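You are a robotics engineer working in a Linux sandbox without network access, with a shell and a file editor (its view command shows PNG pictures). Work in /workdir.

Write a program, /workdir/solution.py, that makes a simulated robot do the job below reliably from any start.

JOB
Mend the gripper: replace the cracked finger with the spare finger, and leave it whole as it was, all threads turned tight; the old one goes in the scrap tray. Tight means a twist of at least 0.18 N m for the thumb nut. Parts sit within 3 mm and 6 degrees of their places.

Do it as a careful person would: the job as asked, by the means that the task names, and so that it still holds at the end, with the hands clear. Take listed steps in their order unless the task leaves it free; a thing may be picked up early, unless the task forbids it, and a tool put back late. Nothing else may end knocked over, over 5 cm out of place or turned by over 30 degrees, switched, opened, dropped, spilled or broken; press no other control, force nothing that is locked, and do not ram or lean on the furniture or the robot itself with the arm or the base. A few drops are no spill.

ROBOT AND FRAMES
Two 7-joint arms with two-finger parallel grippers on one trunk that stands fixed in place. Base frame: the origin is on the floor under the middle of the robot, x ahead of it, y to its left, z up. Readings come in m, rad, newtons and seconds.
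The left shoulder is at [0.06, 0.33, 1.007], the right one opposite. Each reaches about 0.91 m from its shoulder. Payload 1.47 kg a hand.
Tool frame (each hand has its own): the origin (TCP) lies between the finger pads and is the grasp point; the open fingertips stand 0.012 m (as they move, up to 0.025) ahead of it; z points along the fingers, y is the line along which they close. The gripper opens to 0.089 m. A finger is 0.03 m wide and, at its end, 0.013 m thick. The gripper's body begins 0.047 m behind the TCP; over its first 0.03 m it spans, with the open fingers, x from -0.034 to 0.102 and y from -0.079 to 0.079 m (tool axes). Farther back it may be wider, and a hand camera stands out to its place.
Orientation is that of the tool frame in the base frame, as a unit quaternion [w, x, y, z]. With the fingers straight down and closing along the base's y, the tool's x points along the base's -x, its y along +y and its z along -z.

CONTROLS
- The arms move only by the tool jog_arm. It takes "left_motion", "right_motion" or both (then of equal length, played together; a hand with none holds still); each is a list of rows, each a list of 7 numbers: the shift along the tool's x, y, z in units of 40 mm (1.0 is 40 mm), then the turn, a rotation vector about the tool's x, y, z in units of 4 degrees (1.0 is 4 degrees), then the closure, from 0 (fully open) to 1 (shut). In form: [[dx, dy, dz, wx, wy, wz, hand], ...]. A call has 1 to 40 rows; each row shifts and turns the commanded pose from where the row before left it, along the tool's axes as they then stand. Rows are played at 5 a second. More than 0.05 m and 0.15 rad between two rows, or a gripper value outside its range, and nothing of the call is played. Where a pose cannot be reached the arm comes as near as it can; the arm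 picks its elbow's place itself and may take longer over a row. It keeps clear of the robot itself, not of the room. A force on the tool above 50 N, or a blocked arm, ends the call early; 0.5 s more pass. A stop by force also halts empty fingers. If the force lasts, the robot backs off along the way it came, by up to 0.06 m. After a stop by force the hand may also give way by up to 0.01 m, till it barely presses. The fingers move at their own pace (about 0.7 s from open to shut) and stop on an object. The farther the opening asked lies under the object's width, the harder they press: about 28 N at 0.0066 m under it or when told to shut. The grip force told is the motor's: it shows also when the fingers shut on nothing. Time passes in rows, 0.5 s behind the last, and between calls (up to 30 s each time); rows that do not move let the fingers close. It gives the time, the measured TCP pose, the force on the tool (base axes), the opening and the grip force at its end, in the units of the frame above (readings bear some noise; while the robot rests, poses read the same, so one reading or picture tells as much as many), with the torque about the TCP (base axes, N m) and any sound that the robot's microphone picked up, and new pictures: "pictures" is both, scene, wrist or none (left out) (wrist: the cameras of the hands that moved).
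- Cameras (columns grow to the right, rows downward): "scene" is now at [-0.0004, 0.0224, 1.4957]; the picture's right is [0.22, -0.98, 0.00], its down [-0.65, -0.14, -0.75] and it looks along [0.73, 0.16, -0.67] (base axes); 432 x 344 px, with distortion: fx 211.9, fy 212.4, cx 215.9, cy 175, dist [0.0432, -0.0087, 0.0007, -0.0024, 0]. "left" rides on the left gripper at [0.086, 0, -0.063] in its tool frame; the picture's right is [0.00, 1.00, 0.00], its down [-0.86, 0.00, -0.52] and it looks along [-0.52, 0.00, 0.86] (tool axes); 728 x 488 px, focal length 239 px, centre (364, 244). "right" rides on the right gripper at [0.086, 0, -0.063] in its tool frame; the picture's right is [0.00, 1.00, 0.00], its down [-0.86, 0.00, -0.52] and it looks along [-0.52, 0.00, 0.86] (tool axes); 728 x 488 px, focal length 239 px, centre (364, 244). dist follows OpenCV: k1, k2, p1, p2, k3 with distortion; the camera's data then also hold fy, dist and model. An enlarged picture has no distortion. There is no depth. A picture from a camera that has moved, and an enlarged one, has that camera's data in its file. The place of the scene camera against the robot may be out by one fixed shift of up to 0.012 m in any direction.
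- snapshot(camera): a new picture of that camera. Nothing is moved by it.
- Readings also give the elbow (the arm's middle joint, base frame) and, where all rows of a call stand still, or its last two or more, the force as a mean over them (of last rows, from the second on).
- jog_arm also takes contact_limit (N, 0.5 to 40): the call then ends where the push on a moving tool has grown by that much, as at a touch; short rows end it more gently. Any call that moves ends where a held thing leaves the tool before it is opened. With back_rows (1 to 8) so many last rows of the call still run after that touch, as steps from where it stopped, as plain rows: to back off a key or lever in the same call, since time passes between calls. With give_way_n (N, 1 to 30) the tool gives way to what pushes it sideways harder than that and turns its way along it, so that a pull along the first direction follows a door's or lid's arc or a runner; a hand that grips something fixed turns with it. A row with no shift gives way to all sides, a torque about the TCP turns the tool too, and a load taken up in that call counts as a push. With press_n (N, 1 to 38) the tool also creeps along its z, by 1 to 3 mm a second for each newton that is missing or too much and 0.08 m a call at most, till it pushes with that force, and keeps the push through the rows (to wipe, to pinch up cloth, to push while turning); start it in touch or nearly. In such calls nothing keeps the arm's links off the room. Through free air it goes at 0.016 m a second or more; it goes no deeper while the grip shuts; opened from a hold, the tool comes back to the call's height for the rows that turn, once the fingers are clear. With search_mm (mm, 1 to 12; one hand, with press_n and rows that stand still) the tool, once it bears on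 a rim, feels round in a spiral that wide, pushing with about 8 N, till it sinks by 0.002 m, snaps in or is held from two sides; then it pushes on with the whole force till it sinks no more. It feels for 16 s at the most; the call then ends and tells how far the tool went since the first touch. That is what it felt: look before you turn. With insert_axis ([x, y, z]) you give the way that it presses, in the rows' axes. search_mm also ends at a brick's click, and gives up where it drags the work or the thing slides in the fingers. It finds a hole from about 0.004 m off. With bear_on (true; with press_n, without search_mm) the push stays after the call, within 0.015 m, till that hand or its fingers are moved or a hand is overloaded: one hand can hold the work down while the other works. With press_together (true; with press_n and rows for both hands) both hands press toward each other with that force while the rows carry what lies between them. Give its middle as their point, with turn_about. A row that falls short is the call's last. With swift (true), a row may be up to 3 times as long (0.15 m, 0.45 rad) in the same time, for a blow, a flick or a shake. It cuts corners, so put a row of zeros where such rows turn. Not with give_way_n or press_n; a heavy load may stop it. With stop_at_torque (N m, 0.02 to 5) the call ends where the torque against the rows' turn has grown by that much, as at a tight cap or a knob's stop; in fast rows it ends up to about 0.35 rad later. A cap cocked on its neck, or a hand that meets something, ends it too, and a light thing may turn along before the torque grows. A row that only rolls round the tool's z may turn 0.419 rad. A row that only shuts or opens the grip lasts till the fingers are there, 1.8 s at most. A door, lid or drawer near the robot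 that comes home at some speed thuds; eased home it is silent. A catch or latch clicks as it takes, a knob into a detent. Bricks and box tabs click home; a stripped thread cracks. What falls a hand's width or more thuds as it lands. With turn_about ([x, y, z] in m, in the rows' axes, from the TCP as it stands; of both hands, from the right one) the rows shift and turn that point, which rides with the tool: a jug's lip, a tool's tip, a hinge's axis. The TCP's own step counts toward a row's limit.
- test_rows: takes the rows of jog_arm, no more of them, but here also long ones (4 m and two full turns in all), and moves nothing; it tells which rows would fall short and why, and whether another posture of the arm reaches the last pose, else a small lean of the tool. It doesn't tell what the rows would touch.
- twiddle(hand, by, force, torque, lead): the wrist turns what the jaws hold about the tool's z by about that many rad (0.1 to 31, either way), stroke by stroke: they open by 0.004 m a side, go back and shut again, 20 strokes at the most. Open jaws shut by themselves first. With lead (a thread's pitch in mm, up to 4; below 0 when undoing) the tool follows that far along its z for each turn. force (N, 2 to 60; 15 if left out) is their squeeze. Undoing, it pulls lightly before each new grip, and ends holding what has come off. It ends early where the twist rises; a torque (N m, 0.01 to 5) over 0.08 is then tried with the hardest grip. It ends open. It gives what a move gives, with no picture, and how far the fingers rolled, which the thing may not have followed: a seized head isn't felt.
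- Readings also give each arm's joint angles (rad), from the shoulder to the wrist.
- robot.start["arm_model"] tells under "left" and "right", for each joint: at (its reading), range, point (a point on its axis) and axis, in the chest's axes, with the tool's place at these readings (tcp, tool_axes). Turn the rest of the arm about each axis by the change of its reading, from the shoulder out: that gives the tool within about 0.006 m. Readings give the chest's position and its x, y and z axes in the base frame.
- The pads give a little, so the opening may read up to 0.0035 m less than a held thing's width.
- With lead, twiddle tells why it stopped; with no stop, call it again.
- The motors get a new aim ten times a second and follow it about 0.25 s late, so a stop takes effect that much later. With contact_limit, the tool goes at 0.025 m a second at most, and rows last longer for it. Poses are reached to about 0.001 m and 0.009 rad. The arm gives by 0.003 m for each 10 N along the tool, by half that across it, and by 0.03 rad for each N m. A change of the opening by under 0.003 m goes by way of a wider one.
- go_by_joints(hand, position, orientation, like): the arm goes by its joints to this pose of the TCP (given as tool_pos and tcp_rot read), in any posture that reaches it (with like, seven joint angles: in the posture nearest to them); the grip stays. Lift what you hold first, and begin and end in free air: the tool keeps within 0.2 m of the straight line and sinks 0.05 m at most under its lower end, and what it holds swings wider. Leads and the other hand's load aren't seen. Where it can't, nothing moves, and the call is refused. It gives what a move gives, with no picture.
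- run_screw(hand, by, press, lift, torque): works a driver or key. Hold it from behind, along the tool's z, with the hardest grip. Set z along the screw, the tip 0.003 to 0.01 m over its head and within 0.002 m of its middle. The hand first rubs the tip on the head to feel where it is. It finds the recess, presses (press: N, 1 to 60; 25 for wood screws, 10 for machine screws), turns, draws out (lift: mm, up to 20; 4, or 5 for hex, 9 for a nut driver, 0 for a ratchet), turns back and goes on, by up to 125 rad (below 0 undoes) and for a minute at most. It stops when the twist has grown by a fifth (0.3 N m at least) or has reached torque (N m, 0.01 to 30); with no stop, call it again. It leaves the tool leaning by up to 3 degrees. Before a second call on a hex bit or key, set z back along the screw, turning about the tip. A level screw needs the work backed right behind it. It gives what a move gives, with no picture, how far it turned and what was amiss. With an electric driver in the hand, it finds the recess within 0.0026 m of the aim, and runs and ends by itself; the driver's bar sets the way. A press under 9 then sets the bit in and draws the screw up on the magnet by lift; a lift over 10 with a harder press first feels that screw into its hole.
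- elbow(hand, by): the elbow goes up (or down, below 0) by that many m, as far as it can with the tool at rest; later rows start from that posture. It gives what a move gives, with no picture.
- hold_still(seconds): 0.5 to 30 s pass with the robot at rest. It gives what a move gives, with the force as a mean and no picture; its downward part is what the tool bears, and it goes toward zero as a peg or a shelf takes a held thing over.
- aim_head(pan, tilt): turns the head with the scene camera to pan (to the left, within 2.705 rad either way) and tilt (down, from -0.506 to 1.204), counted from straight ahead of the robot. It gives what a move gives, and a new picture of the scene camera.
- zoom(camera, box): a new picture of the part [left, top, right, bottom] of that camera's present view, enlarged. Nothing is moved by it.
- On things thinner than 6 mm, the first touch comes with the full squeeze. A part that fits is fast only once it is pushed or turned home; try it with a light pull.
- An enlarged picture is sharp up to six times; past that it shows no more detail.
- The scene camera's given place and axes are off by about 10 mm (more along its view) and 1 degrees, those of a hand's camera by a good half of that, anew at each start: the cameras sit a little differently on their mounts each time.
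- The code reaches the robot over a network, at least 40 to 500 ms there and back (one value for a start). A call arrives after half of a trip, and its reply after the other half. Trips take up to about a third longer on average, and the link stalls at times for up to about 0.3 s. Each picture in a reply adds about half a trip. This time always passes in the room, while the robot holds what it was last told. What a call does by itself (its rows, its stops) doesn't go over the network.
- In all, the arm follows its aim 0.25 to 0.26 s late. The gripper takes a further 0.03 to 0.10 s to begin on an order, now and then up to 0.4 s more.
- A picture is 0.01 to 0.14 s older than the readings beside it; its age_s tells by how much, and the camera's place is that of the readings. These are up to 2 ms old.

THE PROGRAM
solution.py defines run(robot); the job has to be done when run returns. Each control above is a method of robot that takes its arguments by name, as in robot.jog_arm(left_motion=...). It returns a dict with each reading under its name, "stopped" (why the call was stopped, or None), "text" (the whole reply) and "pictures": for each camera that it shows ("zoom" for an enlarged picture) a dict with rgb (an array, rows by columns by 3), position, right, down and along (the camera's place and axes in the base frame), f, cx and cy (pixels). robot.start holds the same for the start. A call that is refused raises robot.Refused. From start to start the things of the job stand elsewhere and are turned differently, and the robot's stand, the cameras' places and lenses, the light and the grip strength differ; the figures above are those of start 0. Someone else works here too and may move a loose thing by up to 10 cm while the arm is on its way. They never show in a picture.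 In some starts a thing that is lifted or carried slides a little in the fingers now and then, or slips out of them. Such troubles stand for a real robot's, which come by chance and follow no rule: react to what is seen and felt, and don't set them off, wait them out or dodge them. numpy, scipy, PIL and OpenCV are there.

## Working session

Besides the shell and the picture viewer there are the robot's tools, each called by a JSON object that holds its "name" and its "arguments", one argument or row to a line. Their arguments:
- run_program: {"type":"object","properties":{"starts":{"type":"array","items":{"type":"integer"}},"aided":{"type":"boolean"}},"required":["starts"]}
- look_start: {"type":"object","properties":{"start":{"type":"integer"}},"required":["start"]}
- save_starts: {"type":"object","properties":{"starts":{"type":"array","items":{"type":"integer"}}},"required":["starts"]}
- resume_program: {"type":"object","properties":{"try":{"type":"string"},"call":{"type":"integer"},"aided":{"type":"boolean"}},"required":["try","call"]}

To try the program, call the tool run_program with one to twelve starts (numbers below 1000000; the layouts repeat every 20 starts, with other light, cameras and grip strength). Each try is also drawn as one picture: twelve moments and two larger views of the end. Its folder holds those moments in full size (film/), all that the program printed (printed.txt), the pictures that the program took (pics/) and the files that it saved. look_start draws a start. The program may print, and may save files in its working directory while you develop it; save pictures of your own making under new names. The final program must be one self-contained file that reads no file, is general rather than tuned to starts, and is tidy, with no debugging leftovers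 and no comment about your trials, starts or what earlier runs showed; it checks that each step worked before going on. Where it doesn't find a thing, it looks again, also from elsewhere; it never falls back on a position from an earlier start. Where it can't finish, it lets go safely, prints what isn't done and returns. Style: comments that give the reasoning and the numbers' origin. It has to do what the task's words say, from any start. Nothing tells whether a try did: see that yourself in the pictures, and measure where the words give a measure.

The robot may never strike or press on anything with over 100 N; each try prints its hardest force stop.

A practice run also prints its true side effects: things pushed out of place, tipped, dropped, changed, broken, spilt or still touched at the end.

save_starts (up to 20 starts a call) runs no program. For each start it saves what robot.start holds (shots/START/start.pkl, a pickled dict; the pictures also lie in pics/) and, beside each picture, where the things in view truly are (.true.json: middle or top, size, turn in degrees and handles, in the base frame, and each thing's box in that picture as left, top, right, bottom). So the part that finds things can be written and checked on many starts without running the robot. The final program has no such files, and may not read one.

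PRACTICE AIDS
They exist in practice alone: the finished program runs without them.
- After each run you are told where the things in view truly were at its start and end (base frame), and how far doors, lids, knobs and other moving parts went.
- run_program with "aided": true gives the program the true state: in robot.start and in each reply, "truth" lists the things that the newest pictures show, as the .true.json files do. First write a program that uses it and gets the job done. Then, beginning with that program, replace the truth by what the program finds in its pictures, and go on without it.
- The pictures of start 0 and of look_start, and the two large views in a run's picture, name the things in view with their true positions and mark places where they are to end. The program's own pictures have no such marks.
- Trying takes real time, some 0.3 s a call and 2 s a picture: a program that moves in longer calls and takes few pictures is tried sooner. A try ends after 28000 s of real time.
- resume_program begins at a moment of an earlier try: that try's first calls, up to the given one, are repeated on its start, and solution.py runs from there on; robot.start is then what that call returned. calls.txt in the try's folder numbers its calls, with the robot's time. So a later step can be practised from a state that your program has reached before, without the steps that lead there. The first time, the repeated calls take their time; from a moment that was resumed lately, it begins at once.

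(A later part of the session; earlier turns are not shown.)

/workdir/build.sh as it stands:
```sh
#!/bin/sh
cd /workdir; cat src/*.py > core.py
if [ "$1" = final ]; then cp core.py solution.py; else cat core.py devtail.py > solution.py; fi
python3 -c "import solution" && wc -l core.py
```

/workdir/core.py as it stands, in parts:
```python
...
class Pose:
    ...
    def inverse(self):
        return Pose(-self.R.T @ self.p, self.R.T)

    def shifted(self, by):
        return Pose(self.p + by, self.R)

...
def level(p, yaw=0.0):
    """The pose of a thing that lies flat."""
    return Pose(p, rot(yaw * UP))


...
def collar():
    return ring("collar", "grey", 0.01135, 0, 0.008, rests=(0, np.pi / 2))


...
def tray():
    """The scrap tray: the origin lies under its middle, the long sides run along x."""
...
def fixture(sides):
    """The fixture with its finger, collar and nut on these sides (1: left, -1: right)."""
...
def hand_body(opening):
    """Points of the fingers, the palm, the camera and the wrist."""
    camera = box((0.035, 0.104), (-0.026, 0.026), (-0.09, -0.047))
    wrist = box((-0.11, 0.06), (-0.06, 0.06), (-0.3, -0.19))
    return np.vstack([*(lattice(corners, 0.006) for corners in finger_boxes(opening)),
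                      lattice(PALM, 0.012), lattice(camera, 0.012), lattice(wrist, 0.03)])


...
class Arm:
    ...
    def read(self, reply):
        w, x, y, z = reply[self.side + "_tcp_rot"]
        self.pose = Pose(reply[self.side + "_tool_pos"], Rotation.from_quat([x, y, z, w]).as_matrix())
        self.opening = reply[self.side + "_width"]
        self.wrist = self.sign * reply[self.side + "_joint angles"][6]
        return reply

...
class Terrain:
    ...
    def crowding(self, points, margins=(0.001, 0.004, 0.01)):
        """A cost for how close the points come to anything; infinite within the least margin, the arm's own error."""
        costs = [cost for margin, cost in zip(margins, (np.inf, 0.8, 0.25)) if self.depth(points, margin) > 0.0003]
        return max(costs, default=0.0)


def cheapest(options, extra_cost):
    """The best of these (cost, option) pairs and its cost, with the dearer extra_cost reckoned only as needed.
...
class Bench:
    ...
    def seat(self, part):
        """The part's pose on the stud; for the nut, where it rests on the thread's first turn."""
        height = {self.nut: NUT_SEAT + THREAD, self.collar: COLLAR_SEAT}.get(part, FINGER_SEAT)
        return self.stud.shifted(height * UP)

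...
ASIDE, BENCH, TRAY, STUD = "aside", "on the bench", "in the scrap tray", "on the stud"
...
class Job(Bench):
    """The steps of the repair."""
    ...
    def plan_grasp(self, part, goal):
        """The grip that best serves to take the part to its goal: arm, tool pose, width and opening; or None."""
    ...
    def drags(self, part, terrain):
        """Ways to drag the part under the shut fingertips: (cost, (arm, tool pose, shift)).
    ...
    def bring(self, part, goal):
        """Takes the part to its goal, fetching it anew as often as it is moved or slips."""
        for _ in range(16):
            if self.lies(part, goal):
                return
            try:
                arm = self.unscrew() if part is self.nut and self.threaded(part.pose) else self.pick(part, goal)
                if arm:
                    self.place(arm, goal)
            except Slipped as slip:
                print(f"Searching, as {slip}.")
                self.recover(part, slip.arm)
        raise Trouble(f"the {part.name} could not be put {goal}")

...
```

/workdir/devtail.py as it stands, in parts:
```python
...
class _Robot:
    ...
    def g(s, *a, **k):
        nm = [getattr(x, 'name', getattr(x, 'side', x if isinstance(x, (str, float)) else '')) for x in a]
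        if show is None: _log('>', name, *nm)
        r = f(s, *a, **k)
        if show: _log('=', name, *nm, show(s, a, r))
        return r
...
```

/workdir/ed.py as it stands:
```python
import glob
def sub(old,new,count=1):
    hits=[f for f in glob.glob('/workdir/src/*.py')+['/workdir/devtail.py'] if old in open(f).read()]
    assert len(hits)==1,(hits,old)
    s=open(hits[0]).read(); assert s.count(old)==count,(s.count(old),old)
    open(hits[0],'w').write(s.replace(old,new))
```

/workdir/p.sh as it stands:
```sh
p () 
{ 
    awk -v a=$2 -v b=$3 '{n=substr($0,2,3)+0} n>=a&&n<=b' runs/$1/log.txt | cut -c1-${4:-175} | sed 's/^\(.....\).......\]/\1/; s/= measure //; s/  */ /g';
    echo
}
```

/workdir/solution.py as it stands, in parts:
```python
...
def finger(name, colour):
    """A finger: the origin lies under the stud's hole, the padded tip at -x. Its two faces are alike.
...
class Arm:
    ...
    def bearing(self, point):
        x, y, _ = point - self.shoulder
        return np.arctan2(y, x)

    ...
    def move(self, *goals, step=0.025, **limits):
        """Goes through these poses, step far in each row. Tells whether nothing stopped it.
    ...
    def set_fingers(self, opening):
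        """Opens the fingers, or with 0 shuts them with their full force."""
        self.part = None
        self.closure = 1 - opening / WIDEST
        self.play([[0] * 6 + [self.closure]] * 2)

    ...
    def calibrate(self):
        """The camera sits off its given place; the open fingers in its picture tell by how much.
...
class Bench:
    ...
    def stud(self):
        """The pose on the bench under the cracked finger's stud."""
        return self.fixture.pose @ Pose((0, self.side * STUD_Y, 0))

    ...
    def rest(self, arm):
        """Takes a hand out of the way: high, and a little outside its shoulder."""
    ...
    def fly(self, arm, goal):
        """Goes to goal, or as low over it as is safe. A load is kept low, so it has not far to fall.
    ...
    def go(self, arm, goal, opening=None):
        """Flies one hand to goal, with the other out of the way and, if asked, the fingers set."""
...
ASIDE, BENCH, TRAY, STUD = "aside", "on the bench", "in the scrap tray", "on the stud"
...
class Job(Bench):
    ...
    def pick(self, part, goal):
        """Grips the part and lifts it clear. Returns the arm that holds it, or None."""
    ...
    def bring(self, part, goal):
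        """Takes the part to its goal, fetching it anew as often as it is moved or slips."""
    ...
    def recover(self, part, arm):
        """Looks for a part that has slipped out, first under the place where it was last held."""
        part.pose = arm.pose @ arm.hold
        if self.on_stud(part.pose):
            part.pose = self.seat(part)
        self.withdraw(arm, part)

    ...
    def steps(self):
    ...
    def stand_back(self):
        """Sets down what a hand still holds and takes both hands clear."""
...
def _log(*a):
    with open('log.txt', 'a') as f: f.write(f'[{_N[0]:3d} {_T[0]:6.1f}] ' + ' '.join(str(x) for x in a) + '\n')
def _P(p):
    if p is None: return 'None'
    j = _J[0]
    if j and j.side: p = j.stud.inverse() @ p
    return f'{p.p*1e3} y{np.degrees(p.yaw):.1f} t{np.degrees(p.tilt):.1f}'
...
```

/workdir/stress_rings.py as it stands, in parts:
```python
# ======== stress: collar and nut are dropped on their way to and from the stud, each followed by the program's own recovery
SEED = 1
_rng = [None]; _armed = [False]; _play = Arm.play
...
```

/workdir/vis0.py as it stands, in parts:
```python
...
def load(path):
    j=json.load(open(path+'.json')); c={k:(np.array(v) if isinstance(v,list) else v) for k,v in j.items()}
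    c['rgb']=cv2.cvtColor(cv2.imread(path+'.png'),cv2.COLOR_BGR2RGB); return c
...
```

```bash
cd /workdir && . ./p.sh; grep -n DROP runs/053_start6012/log.txt | tail -1; p 053_start6012 325 360 200 | sed 's/ q \[[^]]*\]//'; cat > drops.py <<'E'
import re,glob,numpy as np,sys
rows=[]
for d in sorted(glob.glob(sys.argv[1])):
    L=open(d+'/log.txt').read().split('\n')
    for i,l in enumerate(L):
        m=re.search(r'DROP (thumb nut|collar) \[\s*(-?[\d.]+)\s+(-?[\d.]+)\s+(-?[\d.]+)\s*\]',l)
        if not m: continue
        at=np.array([float(v) for v in m.groups()[1:]]);end=None
        for x in L[i+1:]:
            if 'DROP' in x: break
            mm=re.search(r'= measure \w+ '+m.group(1)+r' .*\[\s*(-?[\d.]+)\s+(-?[\d.]+)\s+(-?[\d.]+)\s*\] y\S+ t(\S+)',x)
            if mm: end=[round(float(v)) for v in mm.groups()];break
        rows.append((round(np.hypot(*at[:2])),d[-4:],m.group(1)[:3],at.round().astype(int).tolist(),end,end and round(np.hypot(*(end[:2]-at[:2])))))
for r in sorted(rows,key=lambda r:r[0]): print(*r)
E
python3 drops.py 'runs/053_*'
```

```text
356:[277  711.6] DROP collar [-29.8 -14.6  86.2] y1.9 t0.3
[339 776.5] left collar 0.22 0.21 s0.48 0.22 0.22 0.54 s0.39 0.47 0.52 0.61 s0.35 0.32 0.28 0.42 None
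[340 801.8] jog l le=24 [-273. 376.7 305.2] y10.6 t179.9 F [0 1 0] w 39.7 
[341 803.0] go_ l [-276.4 376.6 306.4] y11.2 t179.9 F [-1 0 0] w 39.7 
[342 808.2] jog r ri=20 [ -21.4 -163.1 171.7] y17.4 t174.4 F [ 1 -1 0] w 59.0 
[342 808.2] = calibrate right True [ 88.2 -0.2 -58.9]
[346 808.2] right collar 0.49 0.15 s0.38 0.58 0.83 [-27.1 -11.4 8.8] y-0.2 t1.4
[346 808.2] > pick collar on the stud
[346 808.2] = plan_grasp collar on the stud None
[347 818.3] jog r ri=20 [-277.8 -404. 302.1] y-11.8 t179.5 F [0 0 0] w 59.0 
[347 818.3] = OFF [ 0.5 -0.6 -5.3] 0.009
[348 819.5] go_ r [-279.1 -403.6 306.7] y-11.7 t180.0 F [0 0 1] w 59.0 
[349 825.7] jog l le=26 [-27.4 -10.5 171.8] y-29.9 t174.3 F [0 1 0] w 39.7 
[349 825.7] = calibrate left True [ 93.1 3.9 -73.1]
[357 825.7] left collar 0.30 0.28 s0.40 0.18 0.27 0.34 s0.38 0.53 0.54 0.54 s0.36 0.49 0.37 0.48 None
[357 825.7] > drag_out collar
[358 845.1] jog l le=25 [-274.3 378. 305.1] y11.1 t179.4 F [0 0 0] w 39.7 
[359 846.2] go_ l [-274.8 376.3 308.2] y11.1 t179.9 F [1 0 0] w 39.7 
[359 846.2] > bring collar aside
[359 846.2] > bring spare finger aside
[359 846.2] > pick spare finger aside
[359 846.2] = plan_grasp spare finger aside right [-29. -0. 75.6] y0.3 t180.0 open 0.036
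[360 848.1] jog r ri=2 [-279.1 -403.2 306.6] y-11.7 t180.0 F [0 0 0] w 36.5 

0 6000 thu [0, 0, 72] [-1, -1, 84, 0] 2
0 6015 thu [0, 0, 73] [-1, 0, 84, 0] 1
1 6002 thu [-1, 0, 76] [0, 0, 84, 0] 1
1 6003 thu [0, -1, 85] [0, 0, 74, 0] 1
1 6003 thu [-1, 0, 74] [-1, 0, 84, 0] 0
1 6003 thu [1, 1, 75] [-3, 1, 84, 0] 4
1 6007 thu [1, -1, 76] [-2, 0, 85, 1] 3
1 6012 thu [-1, 1, 73] [0, 0, 86, 0] 1
1 6013 thu [1, 0, 73] [0, 0, 85, 0] 1
1 6015 thu [1, 0, 75] [-1, 1, 86, 0] 2
1 6016 thu [-1, -1, 72] [0, -1, 86, 0] 1
1 6032 thu [0, 1, 75] [0, 2, 85, 0] 1
1 6032 thu [0, 0, 73] [-1, -1, 85, 0] 2
2 6002 thu [-2, 0, 74] [0, 0, 85, 1] 2
2 6003 col [-1, -2, 86] [-1, -1, 59, 4] 1
2 6005 thu [0, -2, 74] [1, -1, 84, 0] 1
12 6016 col [-9, -9, 86] None None
13 6003 col [-10, -8, 86] [-69, -94, -1, 7] 104
13 6012 col [-10, -9, 84] [-124, -66, 0, 0] 128
13 6032 col [-9, -10, 86] [-19, -105, 11, 90] 96
15 6003 col [-10, -11, 85] None None
17 6032 col [3, -17, 84] [15, -47, 8, 0] 32
18 6007 col [-12, -13, 85] [-28, -97, 0, 0] 86
18 6015 col [-11, -14, 85] [-2, -113, 0, 0] 99
26 6013 col [-19, -18, 84] None None
28 6032 col [12, -25, 85] [-29, -131, 0, 0] 114
29 6003 thu [2, -29, 86] [13, -72, 7, 53] 45
30 6005 thu [-2, -30, 84] None None
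32 6015 thu [-9, -31, 86] [-22, -66, 4, 46] 37
33 6012 col [-30, -15, 86] [-27, -11, 9, 1] 5
39 6005 col [-29, -25, 84] [-30, -24, 0, 0] 1
45 6002 col [-30, -33, 83] [-28, -33, 0, 0] 2
47 6016 col [-33, -34, 83] [-34, -34, 1, 0] 1
53 6000 col [-20, -49, 86] [-54, -124, 0, 0] 83
55 6012 col [2, -55, 84] [3, -63, 1, 0] 8
61 6002 col [-31, -53, 59] [-32, -50, 0, 0] 3
64 6013 thu [0, -64, 62] [0, -63, 0, 0] 1
68 6005 thu [-10, -68, 54] [-12, -98, 13, 90] 30
73 6002 col [-51, -52, 71] [-50, -54, 0, 0] 2
73 6007 thu [-1, -73, 52] [1, -76, 6, 53] 3
74 6007 col [-44, -59, 62] [-44, -60, 0, 0] 1
74 6015 thu [-20, -72, 54] [-30, -47, 18, 180] 26
75 6000 col [-44, -61, 57] [-43, -63, 1, 0] 2
80 6012 thu [13, -79, 63] [15, -78, 0, 0] 2
84 6007 thu [35, -77, 62] [28, -84, 13, 90] 10
85 6005 col [-60, -60, 33] [-57, -59, 0, 0] 3
91 6000 thu [-1, -91, 32] [-2, -91, -1, 0] 1
91 6013 col [-62, -66, 48] [-62, -62, 1, 0] 4
92 6002 thu [0, -92, 32] [1, -96, 6, 53] 4
94 6032 col [40, -85, 49] [39, -83, 1, 0] 2
102 6005 col [-71, -73, 36] [-68, -69, 0, 0] 5
103 6013 col [-72, -74, 36] [-70, -68, 0, 0] 6
104 6016 thu [0, -104, 22] [3, -99, 0, 0] 5
107 6015 col [-67, -83, 37] [-59, -81, 0, 0] 8
109 6015 col [-68, -85, 37] [-70, -88, 1, 0] 4
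115 6007 col [-81, -82, 36] [-83, -84, 1, 0] 3
116 6003 col [-70, -92, 17] [-69, -91, 0, 0] 1
126 6007 thu [2, -126, 14] [1, -135, 0, 0] 9
137 6002 thu [60, -123, 12] [-4, 1, 77, 11] 140
145 6002 col [-110, -95, 22] [-110, -95, 1, 0] 1
154 6007 col [43, -148, 25] [40, -145, 0, 0] 4
167 6032 thu [-25, -165, 13] [-51, -188, 13, 90] 34
225 6015 col [-92, -206, 37] [-70, -188, 1, 0] 28
```

```bash
cd /workdir && python3 - <<'E'
import re,glob,numpy as np
for d in sorted(glob.glob('runs/04[3-8]_*')+glob.glob('runs/05*')):
    try: L=open(d+'/log.txt').read().split('\n')
    except: continue
    out=[];st={'l':0,'r':0}
    for l in L:
        m=re.search(r'\[\s*(\d+).*?\]\s+(jog|go_|twi) (l|r) .* t([\d.]+) F.* q \[([^\]]*)\]',l)
        if not m: continue
        q=[float(v) for v in m.group(5).split()]
        f=q[5]<0
        if f!=st[m.group(3)]:
            out.append(f"{m.group(3)}{'+' if f else '-'}@{m.group(1)}{m.group(2)[0]}(t{float(m.group(4)):.0f})"); st[m.group(3)]=f
    n=sum('out of reach' in l for l in L)
    if out or n: print(d[5:],' '.join(out[:14]),'| reach',n)
E
. ./p.sh; p 053_start6007 240 248 200
```

```text
043_start5010 r+@157j(t120) r-@163j(t157) r+@170j(t120) r-@176j(t180) r+@328j(t125) r-@334j(t180) r+@374j(t120) r-@380j(t168) r+@393j(t120) r-@399j(t180) | reach 1
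046_start3014 l+@138j(t120) l-@154j(t180) | reach 0
047_start3004  | reach 6
048_start5024 l+@125j(t119) l-@135j(t180) r+@146j(t120) r-@157j(t180) | reach 0
053_start6002 r+@308j(t147) r-@311j(t155) r+@314j(t148) r-@318j(t180) r+@365j(t131) r-@371j(t180) | reach 0
053_start6003 r+@258j(t126) r-@264j(t180) | reach 0
053_start6005 l+@233j(t120) l-@374g(t180) | reach 1
053_start6007 r+@226j(t180) r-@242g(t180) r+@267j(t120) r-@273j(t157) r+@282j(t120) r-@288j(t180) r+@492j(t129) r-@498j(t180) | reach 1
053_start6015 r+@207j(t129) r-@214j(t180) r+@389j(t120) r-@396j(t180) | reach 0
053_start6032 r+@208j(t129) r-@215j(t180) r+@322j(t138) r-@340j(t157) r+@346j(t120) r-@352j(t168) r+@358j(t120) r-@364j(t180) r+@442j(t120) r-@464g(t180) r+@583j(t120) r-@592g(t180) | reach 1
[240 572.2] right thumb nut 1.00 [ -61.4 -264.7 0.1] y2.7 t0.1
[241 576.9] jog r ri=19 [-274.6 -353.4 308.5] y-11.7 t179.9 F [0 0 0] w 39.1 q [ 1.1 0.7 -1.9 1.9 -2.5 -1.5 2.4] 
[242 582.0] go_ r [-278.8 -353.9 307.4] y-11.4 t179.9 F [-1 0 0] w 39.1 q [-0.2 -0.5 -0. 2.3 -0. 1.4 0. ] 
[242 582.0] > bring thumb nut on the stud
[242 582.0] > pick thumb nut on the stud
[242 582.0] = plan_grasp thumb nut on the stud right [ -61.4 -264.7 27.1] y-19.9 t180.0 open 0.042
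[243 587.7] jog r ri=19 [ -61.4 -264.8 62.1] y-20.0 t179.7 F [1 1 0] w 39.1 q [-0. 0.4 0.1 2. -0.1 0.7 0.4] 
[243 587.7] > find thumb nut right
[244 587.7] right thumb nut 1.00 [ -61.7 -264.3 -0.3] y2.7 t0.0
[245 592.4] jog r ri=19 co=6 [ -60.2 -263.8 27.2] y-19.9 t179.7 F [0 0 0] w 39.1 q [-0. 0.5 0.1 2. -0.1 0.7 0.5] 
[246 593.5] jog r ri=2 [ -60.2 -263.8 27.2] y-19.9 t179.7 F [ 0 0 -1] w 25.3 q [-0. 0.5 0.1 2. -0.1 0.7 0.5] 
[247 595.1] jog r ri=5 co=6 [ -60.5 -263.4 34.9] y-19.9 t179.7 F [0 0 0] w 25.3 q [-0. 0.5 0.1 2. -0.1 0.7 0.5] 
[247 595.1] > place right on the stud
[247 595.1] > deliver right on the stud
[248 595.1] right thumb nut 0.94 [ -60.6 -263.4 8.5] y-19.9 t0.3
[248 595.1] = inspect right True [ 0. -0. 26.4] pitch -0.1
```

```bash
cd /workdir && PYTHONPATH=. python3 - <<'E'
from ed import sub
sub('''        self.wrist = self.sign * reply[self.side + "_joint angles"][6]
''','''        *_, bend, roll = reply[self.side + "_joint angles"]
        self.flipped, self.wrist = bend < 0, self.sign * roll
''')
sub('''        """Flies one hand to goal, with the other out of the way and, if asked, the fingers set."""
''','''        """Flies one hand to goal, with the other out of the way and, if asked, the fingers set.

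        An arm that falls short is unwound and tries again. So is one whose wrist has stayed bent
        backward after leaning far: it would soon jam, and perhaps with a load.
        """
''')
sub('''        if not self.fly(arm, goal):
            arm.missed.append(goal)
            self.rest(arm)
''','''        reached = self.fly(arm, goal)
        if not reached:
            arm.missed.append(goal)
        if not reached or (arm.flipped and not arm.part and goal.slant < 0.15):
            self.rest(arm)
''')
sub('''        """The arm that works at the stud. If both reach it with ease, the one on its side: that one can put
        parts down there, and need not carry them across the sound finger."""
''','''        """The arm that works at the stud.

        If both reach it with ease, it is the one on its side: that need not carry parts across the sound finger.
        """
''')
E
./build.sh && sed -i 's/^SEED = 1/SEED = 1/' stress_rings.py && cat stress_rings.py >> solution.py && sed -i 's/^                print(f"Searching, as {slip}.")/                pass/' solution.py && python3 -c "import solution"
```

```text
1663 core.py
```

{"name": "run_program", "arguments": {
  "starts": [6032,6007,6015,6002,6052,6009],
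  "aided": false
}}

```text
start 6032: the program ran to its end; ended at 741 s after 362 calls; force stops 0; side effects: none; picture: runs/054_start6032/film.png
truly, at the start (base frame, m): orange finger middle [0.62, 0.086, 0.794], turned -90.0 degrees; clamp collar middle [0.657, 0.086, 0.804], turned -90.0 degrees; spare finger middle [0.574, -0.115, 0.746], turned -42.0 degrees; clamp collar middle [0.657, 0.014, 0.804], turned -90.0 degrees; thumb nut middle [0.657, 0.086, 0.817], turned -90.0 degrees; thumb nut middle [0.657, 0.014, 0.817], turned -90.0 degrees; cracked finger middle [0.62, 0.014, 0.794], turned -90.0 degrees; scrap tray top [0.66, 0.29, 0.744], turned 90.0 degrees; scrap tray middle [0.66, 0.29, 0.754], turned -90.0 degrees
truly, at the end (base frame, m): orange finger middle [0.62, 0.086, 0.794], turned -90.0 degrees; spare finger middle [0.62, 0.014, 0.794], turned -90.0 degrees; clamp collar middle [0.59, -0.064, 0.744], turned -16.0 degrees; thumb nut middle [0.657, 0.086, 0.817], turned -90.0 degrees; thumb nut middle [0.658, -0.11, 0.749], turned -115.0 degrees; cracked finger middle [0.66, 0.294, 0.75], turned -90.0 degrees; scrap tray top [0.66, 0.29, 0.744], turned 90.0 degrees; scrap tray middle [0.66, 0.29, 0.754], turned -90.0 degrees
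ALL 8

start 6007: the program ran to its end; ended at 1296 s after 684 calls; force stops 0; side effects: none; picture: runs/054_start6007/film.png
truly, at the start (base frame, m): orange finger middle [0.62, 0.036, 0.794], turned -90.0 degrees; clamp collar middle [0.657, 0.036, 0.804], turned -90.0 degrees; spare finger middle [0.616, -0.16, 0.746], turned -157.0 degrees; clamp collar middle [0.657, -0.036, 0.804], turned -90.0 degrees; thumb nut middle [0.657, 0.036, 0.817], turned -90.0 degrees; thumb nut middle [0.657, -0.036, 0.817], turned -90.0 degrees; cracked finger middle [0.621, -0.036, 0.794], turned -90.0 degrees; scrap tray top [0.572, 0.096, 0.744], turned 169.0 degrees; scrap tray middle [0.572, 0.096, 0.754], turned -11.0 degrees
truly, at the end (base frame, m): orange finger middle [0.62, 0.036, 0.794], turned -90.0 degrees; clamp collar middle [0.657, 0.036, 0.804], turned -90.0 degrees; spare finger middle [0.62, -0.036, 0.794], turned -90.0 degrees; clamp collar middle [0.639, -0.239, 0.744], turned -126.0 degrees; thumb nut middle [0.657, 0.036, 0.817], turned -90.0 degrees; thumb nut middle [0.66, -0.161, 0.749], turned -148.0 degrees; cracked finger middle [0.562, 0.096, 0.75], turned 168.0 degrees; scrap tray top [0.572, 0.096, 0.744], turned 169.0 degrees
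setback the collar lies where no hand can get at it [-58.3   2.2   0.1] y-0.1 t0.1 458
ALL 8

start 6015: the program ran to its end; ended at 516 s after 195 calls; force stops 0; side effects: none; picture: runs/054_start6015/film.png
truly, at the start (base frame, m): orange finger middle [0.62, 0.136, 0.794], turned -90.0 degrees; clamp collar middle [0.657, 0.136, 0.804], turned -90.0 degrees; spare finger middle [0.621, -0.16, 0.746], turned 76.0 degrees; clamp collar middle [0.657, 0.064, 0.804], turned -90.0 degrees; thumb nut middle [0.657, 0.136, 0.817], turned -90.0 degrees; thumb nut middle [0.657, 0.064, 0.817], turned -90.0 degrees; cracked finger middle [0.62, 0.064, 0.794], turned -90.0 degrees; scrap tray top [0.538, 0.062, 0.744], turned 1.0 degrees; scrap tray middle [0.538, 0.062, 0.754], turned -179.0 degrees
truly, at the end (base frame, m): orange finger middle [0.62, 0.136, 0.794], turned -90.0 degrees; spare finger middle [0.559, -0.12, 0.746], turned -132.0 degrees; clamp collar middle [0.506, 0.006, 0.748], turned -86.0 degrees; thumb nut middle [0.657, 0.136, 0.817], turned -90.0 degrees; thumb nut middle [0.618, -0.078, 0.749], turned -173.0 degrees; cracked finger middle [0.539, 0.065, 0.75], turned 3.0 degrees; scrap tray top [0.538, 0.062, 0.744], turned 1.0 degrees
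setback the collar lies where no hand can get at it [-150.2  -58.1    4.4] y-0.1 t0.1 164
setback the collar lies where no hand can get at it [-152.   -58.5    4.4] y-0.1 t0.1 189
setback the collar lies where no hand can get at it [-151.4  -58.5    4.4] y-0.1 t0.1 193
FAIL after 0

start 6002: the program ran to its end; ended at 1761 s after 1080 calls; force stops 0; side effects: gr collar r on the floor; picture: runs/054_start6002/film.png
truly, at the start (base frame, m): orange finger middle [0.62, 0.036, 0.794], turned -90.0 degrees; clamp collar middle [0.657, 0.036, 0.804], turned -90.0 degrees; spare finger middle [0.603, -0.207, 0.746], turned 105.0 degrees; clamp collar middle [0.657, -0.036, 0.804], turned -90.0 degrees; thumb nut middle [0.657, 0.036, 0.817], turned -90.0 degrees; thumb nut middle [0.657, -0.036, 0.817], turned -90.0 degrees; cracked finger middle [0.621, -0.036, 0.794], turned -90.0 degrees; scrap tray top [0.66, 0.24, 0.744], turned 90.0 degrees
truly, at the end (base frame, m): orange finger middle [0.62, 0.036, 0.794], turned -90.0 degrees; spare finger middle [0.62, -0.036, 0.794], turned -89.0 degrees; thumb nut middle [0.657, 0.036, 0.817], turned -90.0 degrees; thumb nut middle [0.718, -0.16, 0.749], turned -136.0 degrees; cracked finger middle [0.664, 0.242, 0.75], turned -90.0 degrees; scrap tray top [0.66, 0.24, 0.744], turned 90.0 degrees; scrap tray middle [0.66, 0.24, 0.754], turned -90.0 degrees
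setback the collar was not found [ -9.6 -10.9  85. ] y-0.1 t0.1 446
setback the collar was not found [ -9.6 -10.9  85. ] y-0.1 t0.1 763
setback the collar was not found [ -9.6 -10.9  85. ] y-0.1 t0.1 1078
FAIL after 0

start 6052: the program ran to its end; ended at 851 s after 408 calls; force stops 0; side effects: none; picture: runs/054_start6052/film.png
truly, at the start (base frame, m): orange finger middle [0.62, 0.086, 0.794], turned -90.0 degrees; clamp collar middle [0.657, 0.086, 0.804], turned -90.0 degrees; spare finger middle [0.574, -0.115, 0.746], turned -42.0 degrees; clamp collar middle [0.657, 0.014, 0.804], turned -90.0 degrees; thumb nut middle [0.657, 0.086, 0.817], turned -90.0 degrees; thumb nut middle [0.657, 0.014, 0.817], turned -90.0 degrees; cracked finger middle [0.62, 0.014, 0.794], turned -90.0 degrees; scrap tray top [0.66, 0.29, 0.744], turned 90.0 degrees
truly, at the end (base frame, m): orange finger middle [0.62, 0.086, 0.794], turned -90.0 degrees; spare finger middle [0.62, 0.014, 0.794], turned -89.0 degrees; clamp collar middle [0.578, -0.068, 0.744], turned -157.0 degrees; thumb nut middle [0.657, 0.086, 0.817], turned -90.0 degrees; thumb nut middle [0.656, -0.109, 0.749], turned 90.0 degrees; cracked finger middle [0.664, 0.291, 0.75], turned -90.0 degrees; scrap tray top [0.66, 0.29, 0.744], turned 90.0 degrees; scrap tray middle [0.66, 0.29, 0.754], turned -90.0 degrees
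ALL 8

start 6009: the program ran to its end; ended at 885 s after 451 calls; force stops 0; side effects: none; picture: runs/054_start6009/film.png
truly, at the start (base frame, m): orange finger middle [0.62, 0.036, 0.794], turned -90.0 degrees; clamp collar middle [0.657, 0.036, 0.804], turned -90.0 degrees; spare finger middle [0.718, -0.199, 0.746], turned 125.0 degrees; clamp collar middle [0.657, -0.036, 0.804], turned -90.0 degrees; thumb nut middle [0.657, 0.036, 0.817], turned -90.0 degrees; thumb nut middle [0.657, -0.036, 0.817], turned -90.0 degrees; cracked finger middle [0.621, -0.036, 0.794], turned -90.0 degrees; scrap tray top [0.66, 0.24, 0.744], turned 90.0 degrees; scrap tray middle [0.66, 0.24, 0.754], turned -90.0 degrees
truly, at the end (base frame, m): orange finger middle [0.62, 0.036, 0.794], turned -90.0 degrees; clamp collar middle [0.657, 0.036, 0.804], turned -90.0 degrees; spare finger middle [0.62, -0.036, 0.794], turned -90.0 degrees; clamp collar middle [0.577, -0.122, 0.744], turned -38.0 degrees; thumb nut middle [0.657, 0.036, 0.817], turned -90.0 degrees; thumb nut middle [0.659, -0.159, 0.749], turned 23.0 degrees; cracked finger middle [0.665, 0.242, 0.75], turned -90.0 degrees; scrap tray top [0.66, 0.24, 0.744], turned 90.0 degrees; scrap tray middle [0.66, 0.24, 0.754], turned -90.0 degrees
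ALL 8
```

```bash
cd /workdir && . ./p.sh; grep -n "spot_tray" runs/054_start6015/log.txt | tail -3 | cut -c1-150; grep -n "cracked finger" runs/054_start6015/log.txt | tail -2 | cut -c1-170;  p 054_start6015 120 166 190 | sed 's/ q \[[^]]*\]//' | cut -c1-170; tail -1 runs/054_start6015/log.txt
```

```text
92:[ 74  278.8] = spot_tray   0.12 s0.24 s0.19 None
121:[ 93  316.7] = spot_tray   0.25 s0.44 s0.43 [-118.2    1.     0. ] y92.9 t0.0
129:[ 99  325.1] = spot_tray   0.12 s0.42 s0.42 [-118.2    1.     0. ] y92.9 t0.0
127:[ 97  325.1] > find cracked finger right
128:[ 98  325.1] = measure right cracked finger  0.90 c1.00/1.00+ [-119.7   36.9    4.4] y93.3 t0.1
[120 362.8] go_ r [-279.4 -454.6 307. ] y-11.5 t179.8 F [-1 -1 0] w 34.0 
[121 370.2] jog l le=34 [ -96.2 -228.9 56.8] y-66.9 t179.6 F [-1 0 0] w 36.8 
[121 370.2] = OFF [ 1. 1.3 -5. ] 0.006
[121 370.2] > find spare finger left
[122 370.2] left spare finger 0.97 c1.00/1.00+ [ -84.7 -258.1 -0. ] y-66.7 t0.0
[123 374.6] jog l le=17 co=6 [ -98.2 -231.4 26.8] y-66.9 t179.6 F [0 1 0] w 36.8 
[124 375.9] jog l le=2 [ -98.2 -231.3 26.7] y-67.0 t179.8 F [0 0 0] w 20.3 
[125 377.6] jog l le=5 co=6 [ -96.5 -232.6 34.9] y-67.0 t179.8 F [0 0 0] w 20.3 
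[125 377.6] > place left on the stud
[125 377.6] > deliver left on the stud
[126 377.6] left spare finger 0.76 c1.00/1.00+ [ -85.1 -259.3 7.9] y-66.8 t0.1
[126 377.6] = inspect left True [28.9 -0.1 27.1] pitch 0.2
[127 381.6] jog l le=15 [-31. -0.4 114.2] y0.1 t179.6 F [1 0 0] w 20.3 
[128 381.6] left gripper 0.90 [-0.5 35.7 -0.3] y0.0 t0.4
[129 381.6] left spare finger 0.67 c1.00/1.00+ 0.67 [-2.1 0.2 87.2] y0.1 t0.4
[129 381.6] = inspect left True [28.8 -0. 27.4] pitch 0.4
[130 387.5] jog l le=22 co=6 [-28.6 -0.4 81.8] y-0.2 t179.3 F [-1 0 0] w 20.3 stopped in row 20 (left hand): TOUCH
[132 388.6] left gripper 0.96 [ 0.3 35.6 -0.1] y-0.2 t0.3
[133 388.6] left spare finger 0.83 c1.00/1.00+ [ 0.3 -0. 55.3] y-0.2 t0.3
[133 388.6] = inspect left True [29.1 -0. 27.3] pitch 0.5
[133 388.6] > wiggle_down
[134 397.1] jog l le=3 pr=12 se=2 [-31. 1.5 75.8] y-0.5 t178.1 F [0 0 0] w 20.3 stopped in row 3 (left hand): it sank and bears again, or is hel
[136 398.2] left gripper 0.98 [-1.4 37.1 0.1] y-0.0 t0.2
[137 398.2] left spare finger 0.81 c1.00/1.00+ [-0.4 -0.1 49. ] y-0.5 t1.2
[137 398.2] = inspect left True [28.8 -0. 27.6] pitch 0.6
[138 400.1] jog l le=2 [-31.1 1.1 75.7] y-0.5 t178.2 F [0 1 0] w 33.9 
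[139 401.0] jog l le=1 [-29.7 0.4 92.3] y-0.5 t178.2 F [0 1 0] w 33.9 
[140 401.0] left gripper 0.90 [-0.5 36.4 0.2] y-0.0 t0.3
[140 401.0] > find spare finger left
[141 401.0] left spare finger 0.99 c1.00/1.00+ [-0.4 -0.2 49.9] y-0.6 t2.9
[141 401.0] > bring collar on the stud
[141 401.0] > pick collar on the stud
[141 401.0] = plan_grasp collar on the stud left [ -99.9 -125. 27.4] y7.6 t180.0 open 0.039
[142 403.5] jog l le=2 [-29.5 0.5 92.4] y-0.5 t178.2 F [-1 0 0] w 38.6 
[143 406.1] jog l le=10 [ -99.2 -124.5 61.1] y7.5 t179.9 F [ 1 0 -1] w 38.6 
[143 406.1] > find collar left
[146 406.1] left collar 0.00 0.00 s0.81 0.98 [-151.9 -125.4 0.3] y-0.1 t0.1
[146 406.1] > pick collar on the stud
[146 406.1] = plan_grasp collar on the stud left [-151.9 -125.4 27.3] y4.5 t180.0 open 0.039
[147 409.5] jog l le=4 [-152.3 -126.4 62.4] y4.5 t179.7 F [-1 1 0] w 38.6 
[147 409.5] > find collar left
[148 409.5] left collar 0.98 [-152. -126.6 0.7] y-0.1 t0.1
[149 414.2] jog l le=19 co=6 [-152.8 -125.5 28.2] y4.4 t179.6 F [-1 0 0] w 38.6 
[150 415.4] jog l le=2 [-152.8 -125.5 28.3] y4.4 t179.6 F [0 0 1] w 22.5 
[151 417.0] jog l le=5 co=6 [-153.4 -125.1 36.2] y4.4 t179.6 F [1 0 0] w 22.5 
[151 417.0] > place left on the stud
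[151 417.0] > deliver left on the stud
[152 417.0] left collar 1.00 [-154. -125. 8.2] y4.4 t0.8
[152 417.0] = inspect left True [-0.4 0. 28. ] pitch 0.6
[153 419.7] jog l le=9 [-69.1 -57.9 93. ] y2.1 t179.4 F [ 0 0 -1] w 22.5 
[153 419.7] DROP collar [-69.2 -57.9 65. ] y2.1 t0.0
[154 420.9] jog l le=2 [-69.2 -58.1 93.1] y2.1 t179.4 F [-1 0 0] w 34.4 
[155 422.5] jog l le=3 [-69.2 -58.1 93.1] y2.1 t179.4 F [0 0 0] w 0.1 
[155 422.5] > recover collar left
[156 423.6] jog l le=2 [-69.2 -58.1 93.1] y2.1 t179.4 F [0 1 0] w 4.2 
[157 424.5] jog l le=1 [-68.4 -58.8 104.9] y2.1 t179.4 F [0 0 0] w 4.2 
[158 425.8] jog l le=2 [-68.1 -58.9 105.3] y2.1 t179.4 F [0 0 1] w 59.6 
[158 425.8] > find collar left
[162 425.8] left collar 0.21 0.34 s0.69 0.93 [-151.4 -59.8 4.4] y-0.1 t0.2
[162 425.8] > pick collar on the stud
[162 425.8] = plan_grasp collar on the stud None
[163 430.6] jog l le=7 [-151.2 -57.4 169.3] y-36.5 t174.2 F [0 0 0] w 59.6 
[163 430.6] = calibrate left True [ 87. -2.5 -62.7]
[164 430.6] left collar 0.90 [-150.2 -58.1 4.4] y-0.1 t0.1
[164 430.6] = plan_grasp collar on the stud None
[164 430.6] > drag_out collar
[165 441.4] jog l le=23 [-279.2 323.8 309.6] y11.6 t179.8 F [1 1 0] w 59.6 
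[166 442.3] go_ l [-277.3 327.3 308.1] y11.5 t179.7 F [0 0 0] w 59.6 
[166 442.3] > bring collar aside
[166 442.3] > bring spare finger aside
[166 442.3] > pick spare finger aside
[166 442.3] = plan_grasp spare finger aside left [-29.7 0.1 74.6] y-0.6 t180.0 open 0.036

[195  516.2] stud [657.   64.2 739.6] 0.0605222938578582
```

```bash
cd /workdir && PYTHONPATH=. python3 - <<'E'
from ed import sub
sub("offsets = [(x, 0) for x in np.linspace(-0.018, 0.018, 9)] + [(0, 0.008), (0, -0.008)]  # all leave 0.008 of overlap",
    "offsets = list(itertools.product(np.linspace(-0.018, 0.018, 9), (0, 0.008, -0.008)))  # all leave 0.008 of overlap")
E
./build.sh; ls shots | head -3; cat > t40.py <<'E'
import pickle,time,numpy as np
from core import *
class R: pass
r=R(); r.start=pickle.load(open('shots/15/start.pkl','rb'))
j=Job(r); j.side=-1; j.fixture=fixture((1,)); j.fixture.pose=j.whole.pose=level((0.657,0.1002,0.7396),0)
S=j.stud
j.tray.pose=S@level((-.1182,.001,0),np.radians(92.9)); j.old.pose=S@level((-.1197,.0369,.0044),np.radians(93.3))
j.spare.pose=j.seat(j.spare); j.nut.pose=S@level((-.04,-.142,0)); j.collar.pose=S@level((-.151,-.0585,.0044))
def plan(part):
    t=time.time(); g=j.plan_grasp(part,STUD)
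    if g: print('grasp',S.inverse()(g[1].p).round(3),round(g[1].yaw,2),time.time()-t); return
    terrain=j.terrain(but=part)
    d,c=cheapest(j.drags(part, terrain), lambda drag: terrain.crowding(np.vstack([drag[1](hand_body(0)) + far * drag[2] for far in (0, 0.5, 1)])))
    print('drag',d and (S.inverse()(d[1].p).round(3),round(d[1].yaw,2),d[2].round(3)),c,time.time()-t)
    if d: part.pose=part.pose.shifted(d[2]); return True
for _ in range(4):
    if not plan(j.collar): break
j.old.pose=S@level((-.005,.072,0),0); j.spare.pose=S@level((-.1,-.2,0)); j.collar.pose=None
plan(j.old)
E
python3 t40.py
```

```text
1663 core.py
0
1
10
drag (array([-0.143, -0.05 ,  0.04 ]), 0.0, array([0.  , 0.03, 0.  ])) 5.239048661754522 2.747429132461548
drag (array([-0.148, -0.029,  0.038]), 1.57, array([0.  , 0.03, 0.  ])) 4.880780562911364 2.9829468727111816
grasp [-0.147  0.001  0.037] -0.07 1.8429396152496338
grasp [-0.034  0.072  0.031] 0.0 0.7950713634490967
```

```bash
cd /workdir && cat > stress_tray.py <<'E'


# ======== stress: the collar is dropped into a corner of the tray, followed by the program's own recovery
def _run(robot):
    job = Job(robot)
    for arm in job.arms: arm.calibrate()
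    rng = np.random.default_rng(int(abs(job.arms[0].mount.p[0]) * 1e7) + 1)
    try:
        for name, step in job.steps()[:5]: step()
    except Trouble as why: print('FAIL early', why); return
    part = job.collar
    for trial in range(3):
        try:
            arm = None
            for _ in range(4): arm = arm or job.pick(part, BENCH)
            spot = job.tray.pose((rng.choice((-1, 1)) * rng.uniform(0.05, 0.055), rng.choice((-1, 1)) * rng.uniform(0.03, 0.035), 0.03))
            job.go(arm, level(spot, arm.bearing(spot)) @ arm.hold.inverse())
            arm.move(level(spot, arm.bearing(spot)) @ arm.hold.inverse())
            _log('DROP', part.name, _P(arm.pose @ arm.hold)); t0 = _N[0]
            arm.set_fingers(arm.opening + 0.012); arm.set_fingers(0); job.recover(part, arm)
            at = job.tray.pose.inverse()(part.pose.p) * 1e3; job.bring(part, STUD)
            print('ok', at, _N[0] - t0)
        except Slipped as why:
            print('slipped'); job.recover(part, why.arm)
        except (Trouble, robot.Refused) as why:
            print('FAIL', why, job.tray.pose.inverse()(part.pose.p) * 1e3, _N[0]); break
    job.stand_back()
E
./build.sh && cat stress_tray.py >> solution.py && python3 -c "import solution"
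```

```text
1663 core.py
```

{"name": "run_program", "arguments": {
  "starts": [6015,6007,6005,6006,6003],
  "aided": false
}}

```text
start 6015: the program ran to its end; ended at 681 s after 257 calls; force stops 0; side effects: none; picture: runs/055_start6015/film.png
truly, at the start (base frame, m): orange finger middle [0.62, 0.136, 0.794], turned -90.0 degrees; clamp collar middle [0.657, 0.136, 0.804], turned -90.0 degrees; spare finger middle [0.621, -0.16, 0.746], turned 76.0 degrees; clamp collar middle [0.657, 0.064, 0.804], turned -90.0 degrees; thumb nut middle [0.657, 0.136, 0.817], turned -90.0 degrees; thumb nut middle [0.657, 0.064, 0.817], turned -90.0 degrees; cracked finger middle [0.62, 0.064, 0.794], turned -90.0 degrees; scrap tray top [0.538, 0.062, 0.744], turned 1.0 degrees; scrap tray middle [0.538, 0.062, 0.754], turned -179.0 degrees
truly, at the end (base frame, m): orange finger middle [0.62, 0.136, 0.794], turned -90.0 degrees; spare finger middle [0.62, 0.064, 0.794], turned -90.0 degrees; clamp collar middle [0.521, 0.059, 0.748], turned -167.0 degrees; thumb nut middle [0.657, 0.136, 0.817], turned -90.0 degrees; thumb nut middle [0.617, -0.08, 0.749], turned -57.0 degrees; cracked finger middle [0.55, 0.045, 0.75], turned 5.0 degrees; scrap tray top [0.542, 0.06, 0.744], turned 1.0 degrees
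FAIL the collar could not be put on the stud [-3.5 17.9  4.4] 255

start 6007: the program ran to its end; ended at 757 s after 326 calls; force stops 0; side effects: none; picture: runs/055_start6007/film.png
truly, at the start (base frame, m): orange finger middle [0.62, 0.036, 0.794], turned -90.0 degrees; clamp collar middle [0.657, 0.036, 0.804], turned -90.0 degrees; spare finger middle [0.616, -0.16, 0.746], turned -157.0 degrees; clamp collar middle [0.657, -0.036, 0.804], turned -90.0 degrees; thumb nut middle [0.657, 0.036, 0.817], turned -90.0 degrees; thumb nut middle [0.657, -0.036, 0.817], turned -90.0 degrees; cracked finger middle [0.621, -0.036, 0.794], turned -90.0 degrees; scrap tray top [0.572, 0.096, 0.744], turned 169.0 degrees; scrap tray middle [0.572, 0.096, 0.754], turned -11.0 degrees
truly, at the end (base frame, m): orange finger middle [0.62, 0.036, 0.794], turned -90.0 degrees; clamp collar middle [0.657, 0.036, 0.804], turned -90.0 degrees; spare finger middle [0.62, -0.036, 0.794], turned -90.0 degrees; clamp collar middle [0.539, 0.083, 0.748], turned -110.0 degrees; thumb nut middle [0.657, 0.036, 0.817], turned -90.0 degrees; thumb nut middle [0.717, -0.161, 0.749], turned -94.0 degrees; cracked finger middle [0.555, 0.144, 0.75], turned -8.0 degrees; scrap tray top [0.578, 0.136, 0.744], turned 167.0 degrees; scrap tray middle [0.578, 0.136, 0.754], turned -13.0 degrees
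FAIL the collar lies where no hand can get at it [-57.1  27.9   4.4] 324

start 6005: the program ran to its end; ended at 443 s after 131 calls; force stops 1, the hardest at 50 N; side effects: none; picture: runs/055_start6005/film.png
truly, at the start (base frame, m): orange finger middle [0.413, 0.464, 0.794], turned -45.0 degrees; clamp collar middle [0.439, 0.49, 0.804], turned -45.0 degrees; spare finger middle [0.643, 0.377, 0.746], turned -144.0 degrees; clamp collar middle [0.49, 0.439, 0.804], turned -45.0 degrees; thumb nut middle [0.439, 0.49, 0.817], turned -45.0 degrees; thumb nut middle [0.49, 0.439, 0.817], turned -45.0 degrees; cracked finger middle [0.464, 0.413, 0.794], turned -45.0 degrees; scrap tray top [0.379, 0.396, 0.744], turned -134.0 degrees; scrap tray middle [0.379, 0.396, 0.754], turned 46.0 degrees; leaflet middle [0.667, 0.721, 0.873], turned -53.0 degrees
truly, at the end (base frame, m): orange finger middle [0.413, 0.464, 0.794], turned -45.0 degrees; clamp collar middle [0.439, 0.49, 0.804], turned -45.0 degrees; spare finger middle [0.464, 0.413, 0.794], turned -45.0 degrees; clamp collar middle [0.363, 0.458, 0.748], turned -105.0 degrees; thumb nut middle [0.439, 0.49, 0.817], turned -45.0 degrees; thumb nut middle [0.566, 0.337, 0.749], turned -94.0 degrees; cracked finger middle [0.371, 0.388, 0.75], turned -136.0 degrees; scrap tray top [0.379, 0.396, 0.744], turned -134.0 degrees; scrap tray middle [0.379, 0.396, 0.754], turned 46.0 degrees
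FAIL the collar lies where no hand can get at it [ 53.  -32.4   4.3] 129

start 6006: the program ran to its end; ended at 378 s after 121 calls; force stops 1, the hardest at 63 N; side effects: none; picture: runs/055_start6006/film.png
truly, at the start (base frame, m): orange finger middle [0.449, 0.429, 0.794], turned -45.0 degrees; clamp collar middle [0.474, 0.455, 0.804], turned -45.0 degrees; spare finger middle [0.574, 0.222, 0.746], turned 162.0 degrees; clamp collar middle [0.525, 0.404, 0.804], turned -45.0 degrees; thumb nut middle [0.474, 0.455, 0.817], turned -45.0 degrees; thumb nut middle [0.525, 0.404, 0.817], turned -45.0 degrees; cracked finger middle [0.5, 0.378, 0.794], turned -45.0 degrees; scrap tray top [0.429, 0.36, 0.744], turned 26.0 degrees; scrap tray middle [0.429, 0.36, 0.754], turned -154.0 degrees; leaflet middle [0.67, 0.68, 0.873], turned -56.0 degrees
truly, at the end (base frame, m): orange finger middle [0.449, 0.429, 0.794], turned -45.0 degrees; clamp collar middle [0.474, 0.455, 0.804], turned -45.0 degrees; spare finger middle [0.5, 0.378, 0.794], turned -45.0 degrees; clamp collar middle [0.47, 0.326, 0.748], turned -120.0 degrees; thumb nut middle [0.474, 0.455, 0.817], turned -45.0 degrees; cracked finger middle [0.417, 0.354, 0.75], turned -139.0 degrees; scrap tray top [0.429, 0.36, 0.744], turned 26.0 degrees; scrap tray middle [0.429, 0.36, 0.754], turned -154.0 degrees
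FAIL the collar lies where no hand can get at it [-50.3 -22.9   4.3] 119

start 6003: the program ran to its end; ended at 1170 s after 607 calls; force stops 0; side effects: none; picture: runs/055_start6003/film.png
truly, at the start (base frame, m): orange finger middle [0.67, 0.036, 0.794], turned -90.0 degrees; clamp collar middle [0.707, 0.036, 0.804], turned -90.0 degrees; spare finger middle [0.672, -0.227, 0.746], turned -73.0 degrees; clamp collar middle [0.707, -0.036, 0.804], turned -90.0 degrees; thumb nut middle [0.707, 0.036, 0.817], turned -90.0 degrees; thumb nut middle [0.707, -0.036, 0.817], turned -90.0 degrees; cracked finger middle [0.671, -0.036, 0.794], turned -90.0 degrees; scrap tray top [0.649, 0.121, 0.744], turned -19.0 degrees; scrap tray middle [0.649, 0.121, 0.754], turned 161.0 degrees
truly, at the end (base frame, m): orange finger middle [0.67, 0.036, 0.794], turned -90.0 degrees; spare finger middle [0.67, -0.036, 0.794], turned -90.0 degrees; clamp collar middle [0.649, 0.118, 0.755], turned -113.0 degrees; thumb nut middle [0.707, 0.036, 0.817], turned -90.0 degrees; thumb nut middle [0.63, -0.121, 0.749], turned -60.0 degrees; cracked finger middle [0.667, 0.126, 0.75], turned 166.0 degrees; scrap tray top [0.65, 0.122, 0.744], turned -19.0 degrees
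ok [-51.7  35.4   4.5] 44
ok [-42.8  24.2   4.5] 87
FAIL the collar was not found [-3.2  1.1 28.1] 605
```

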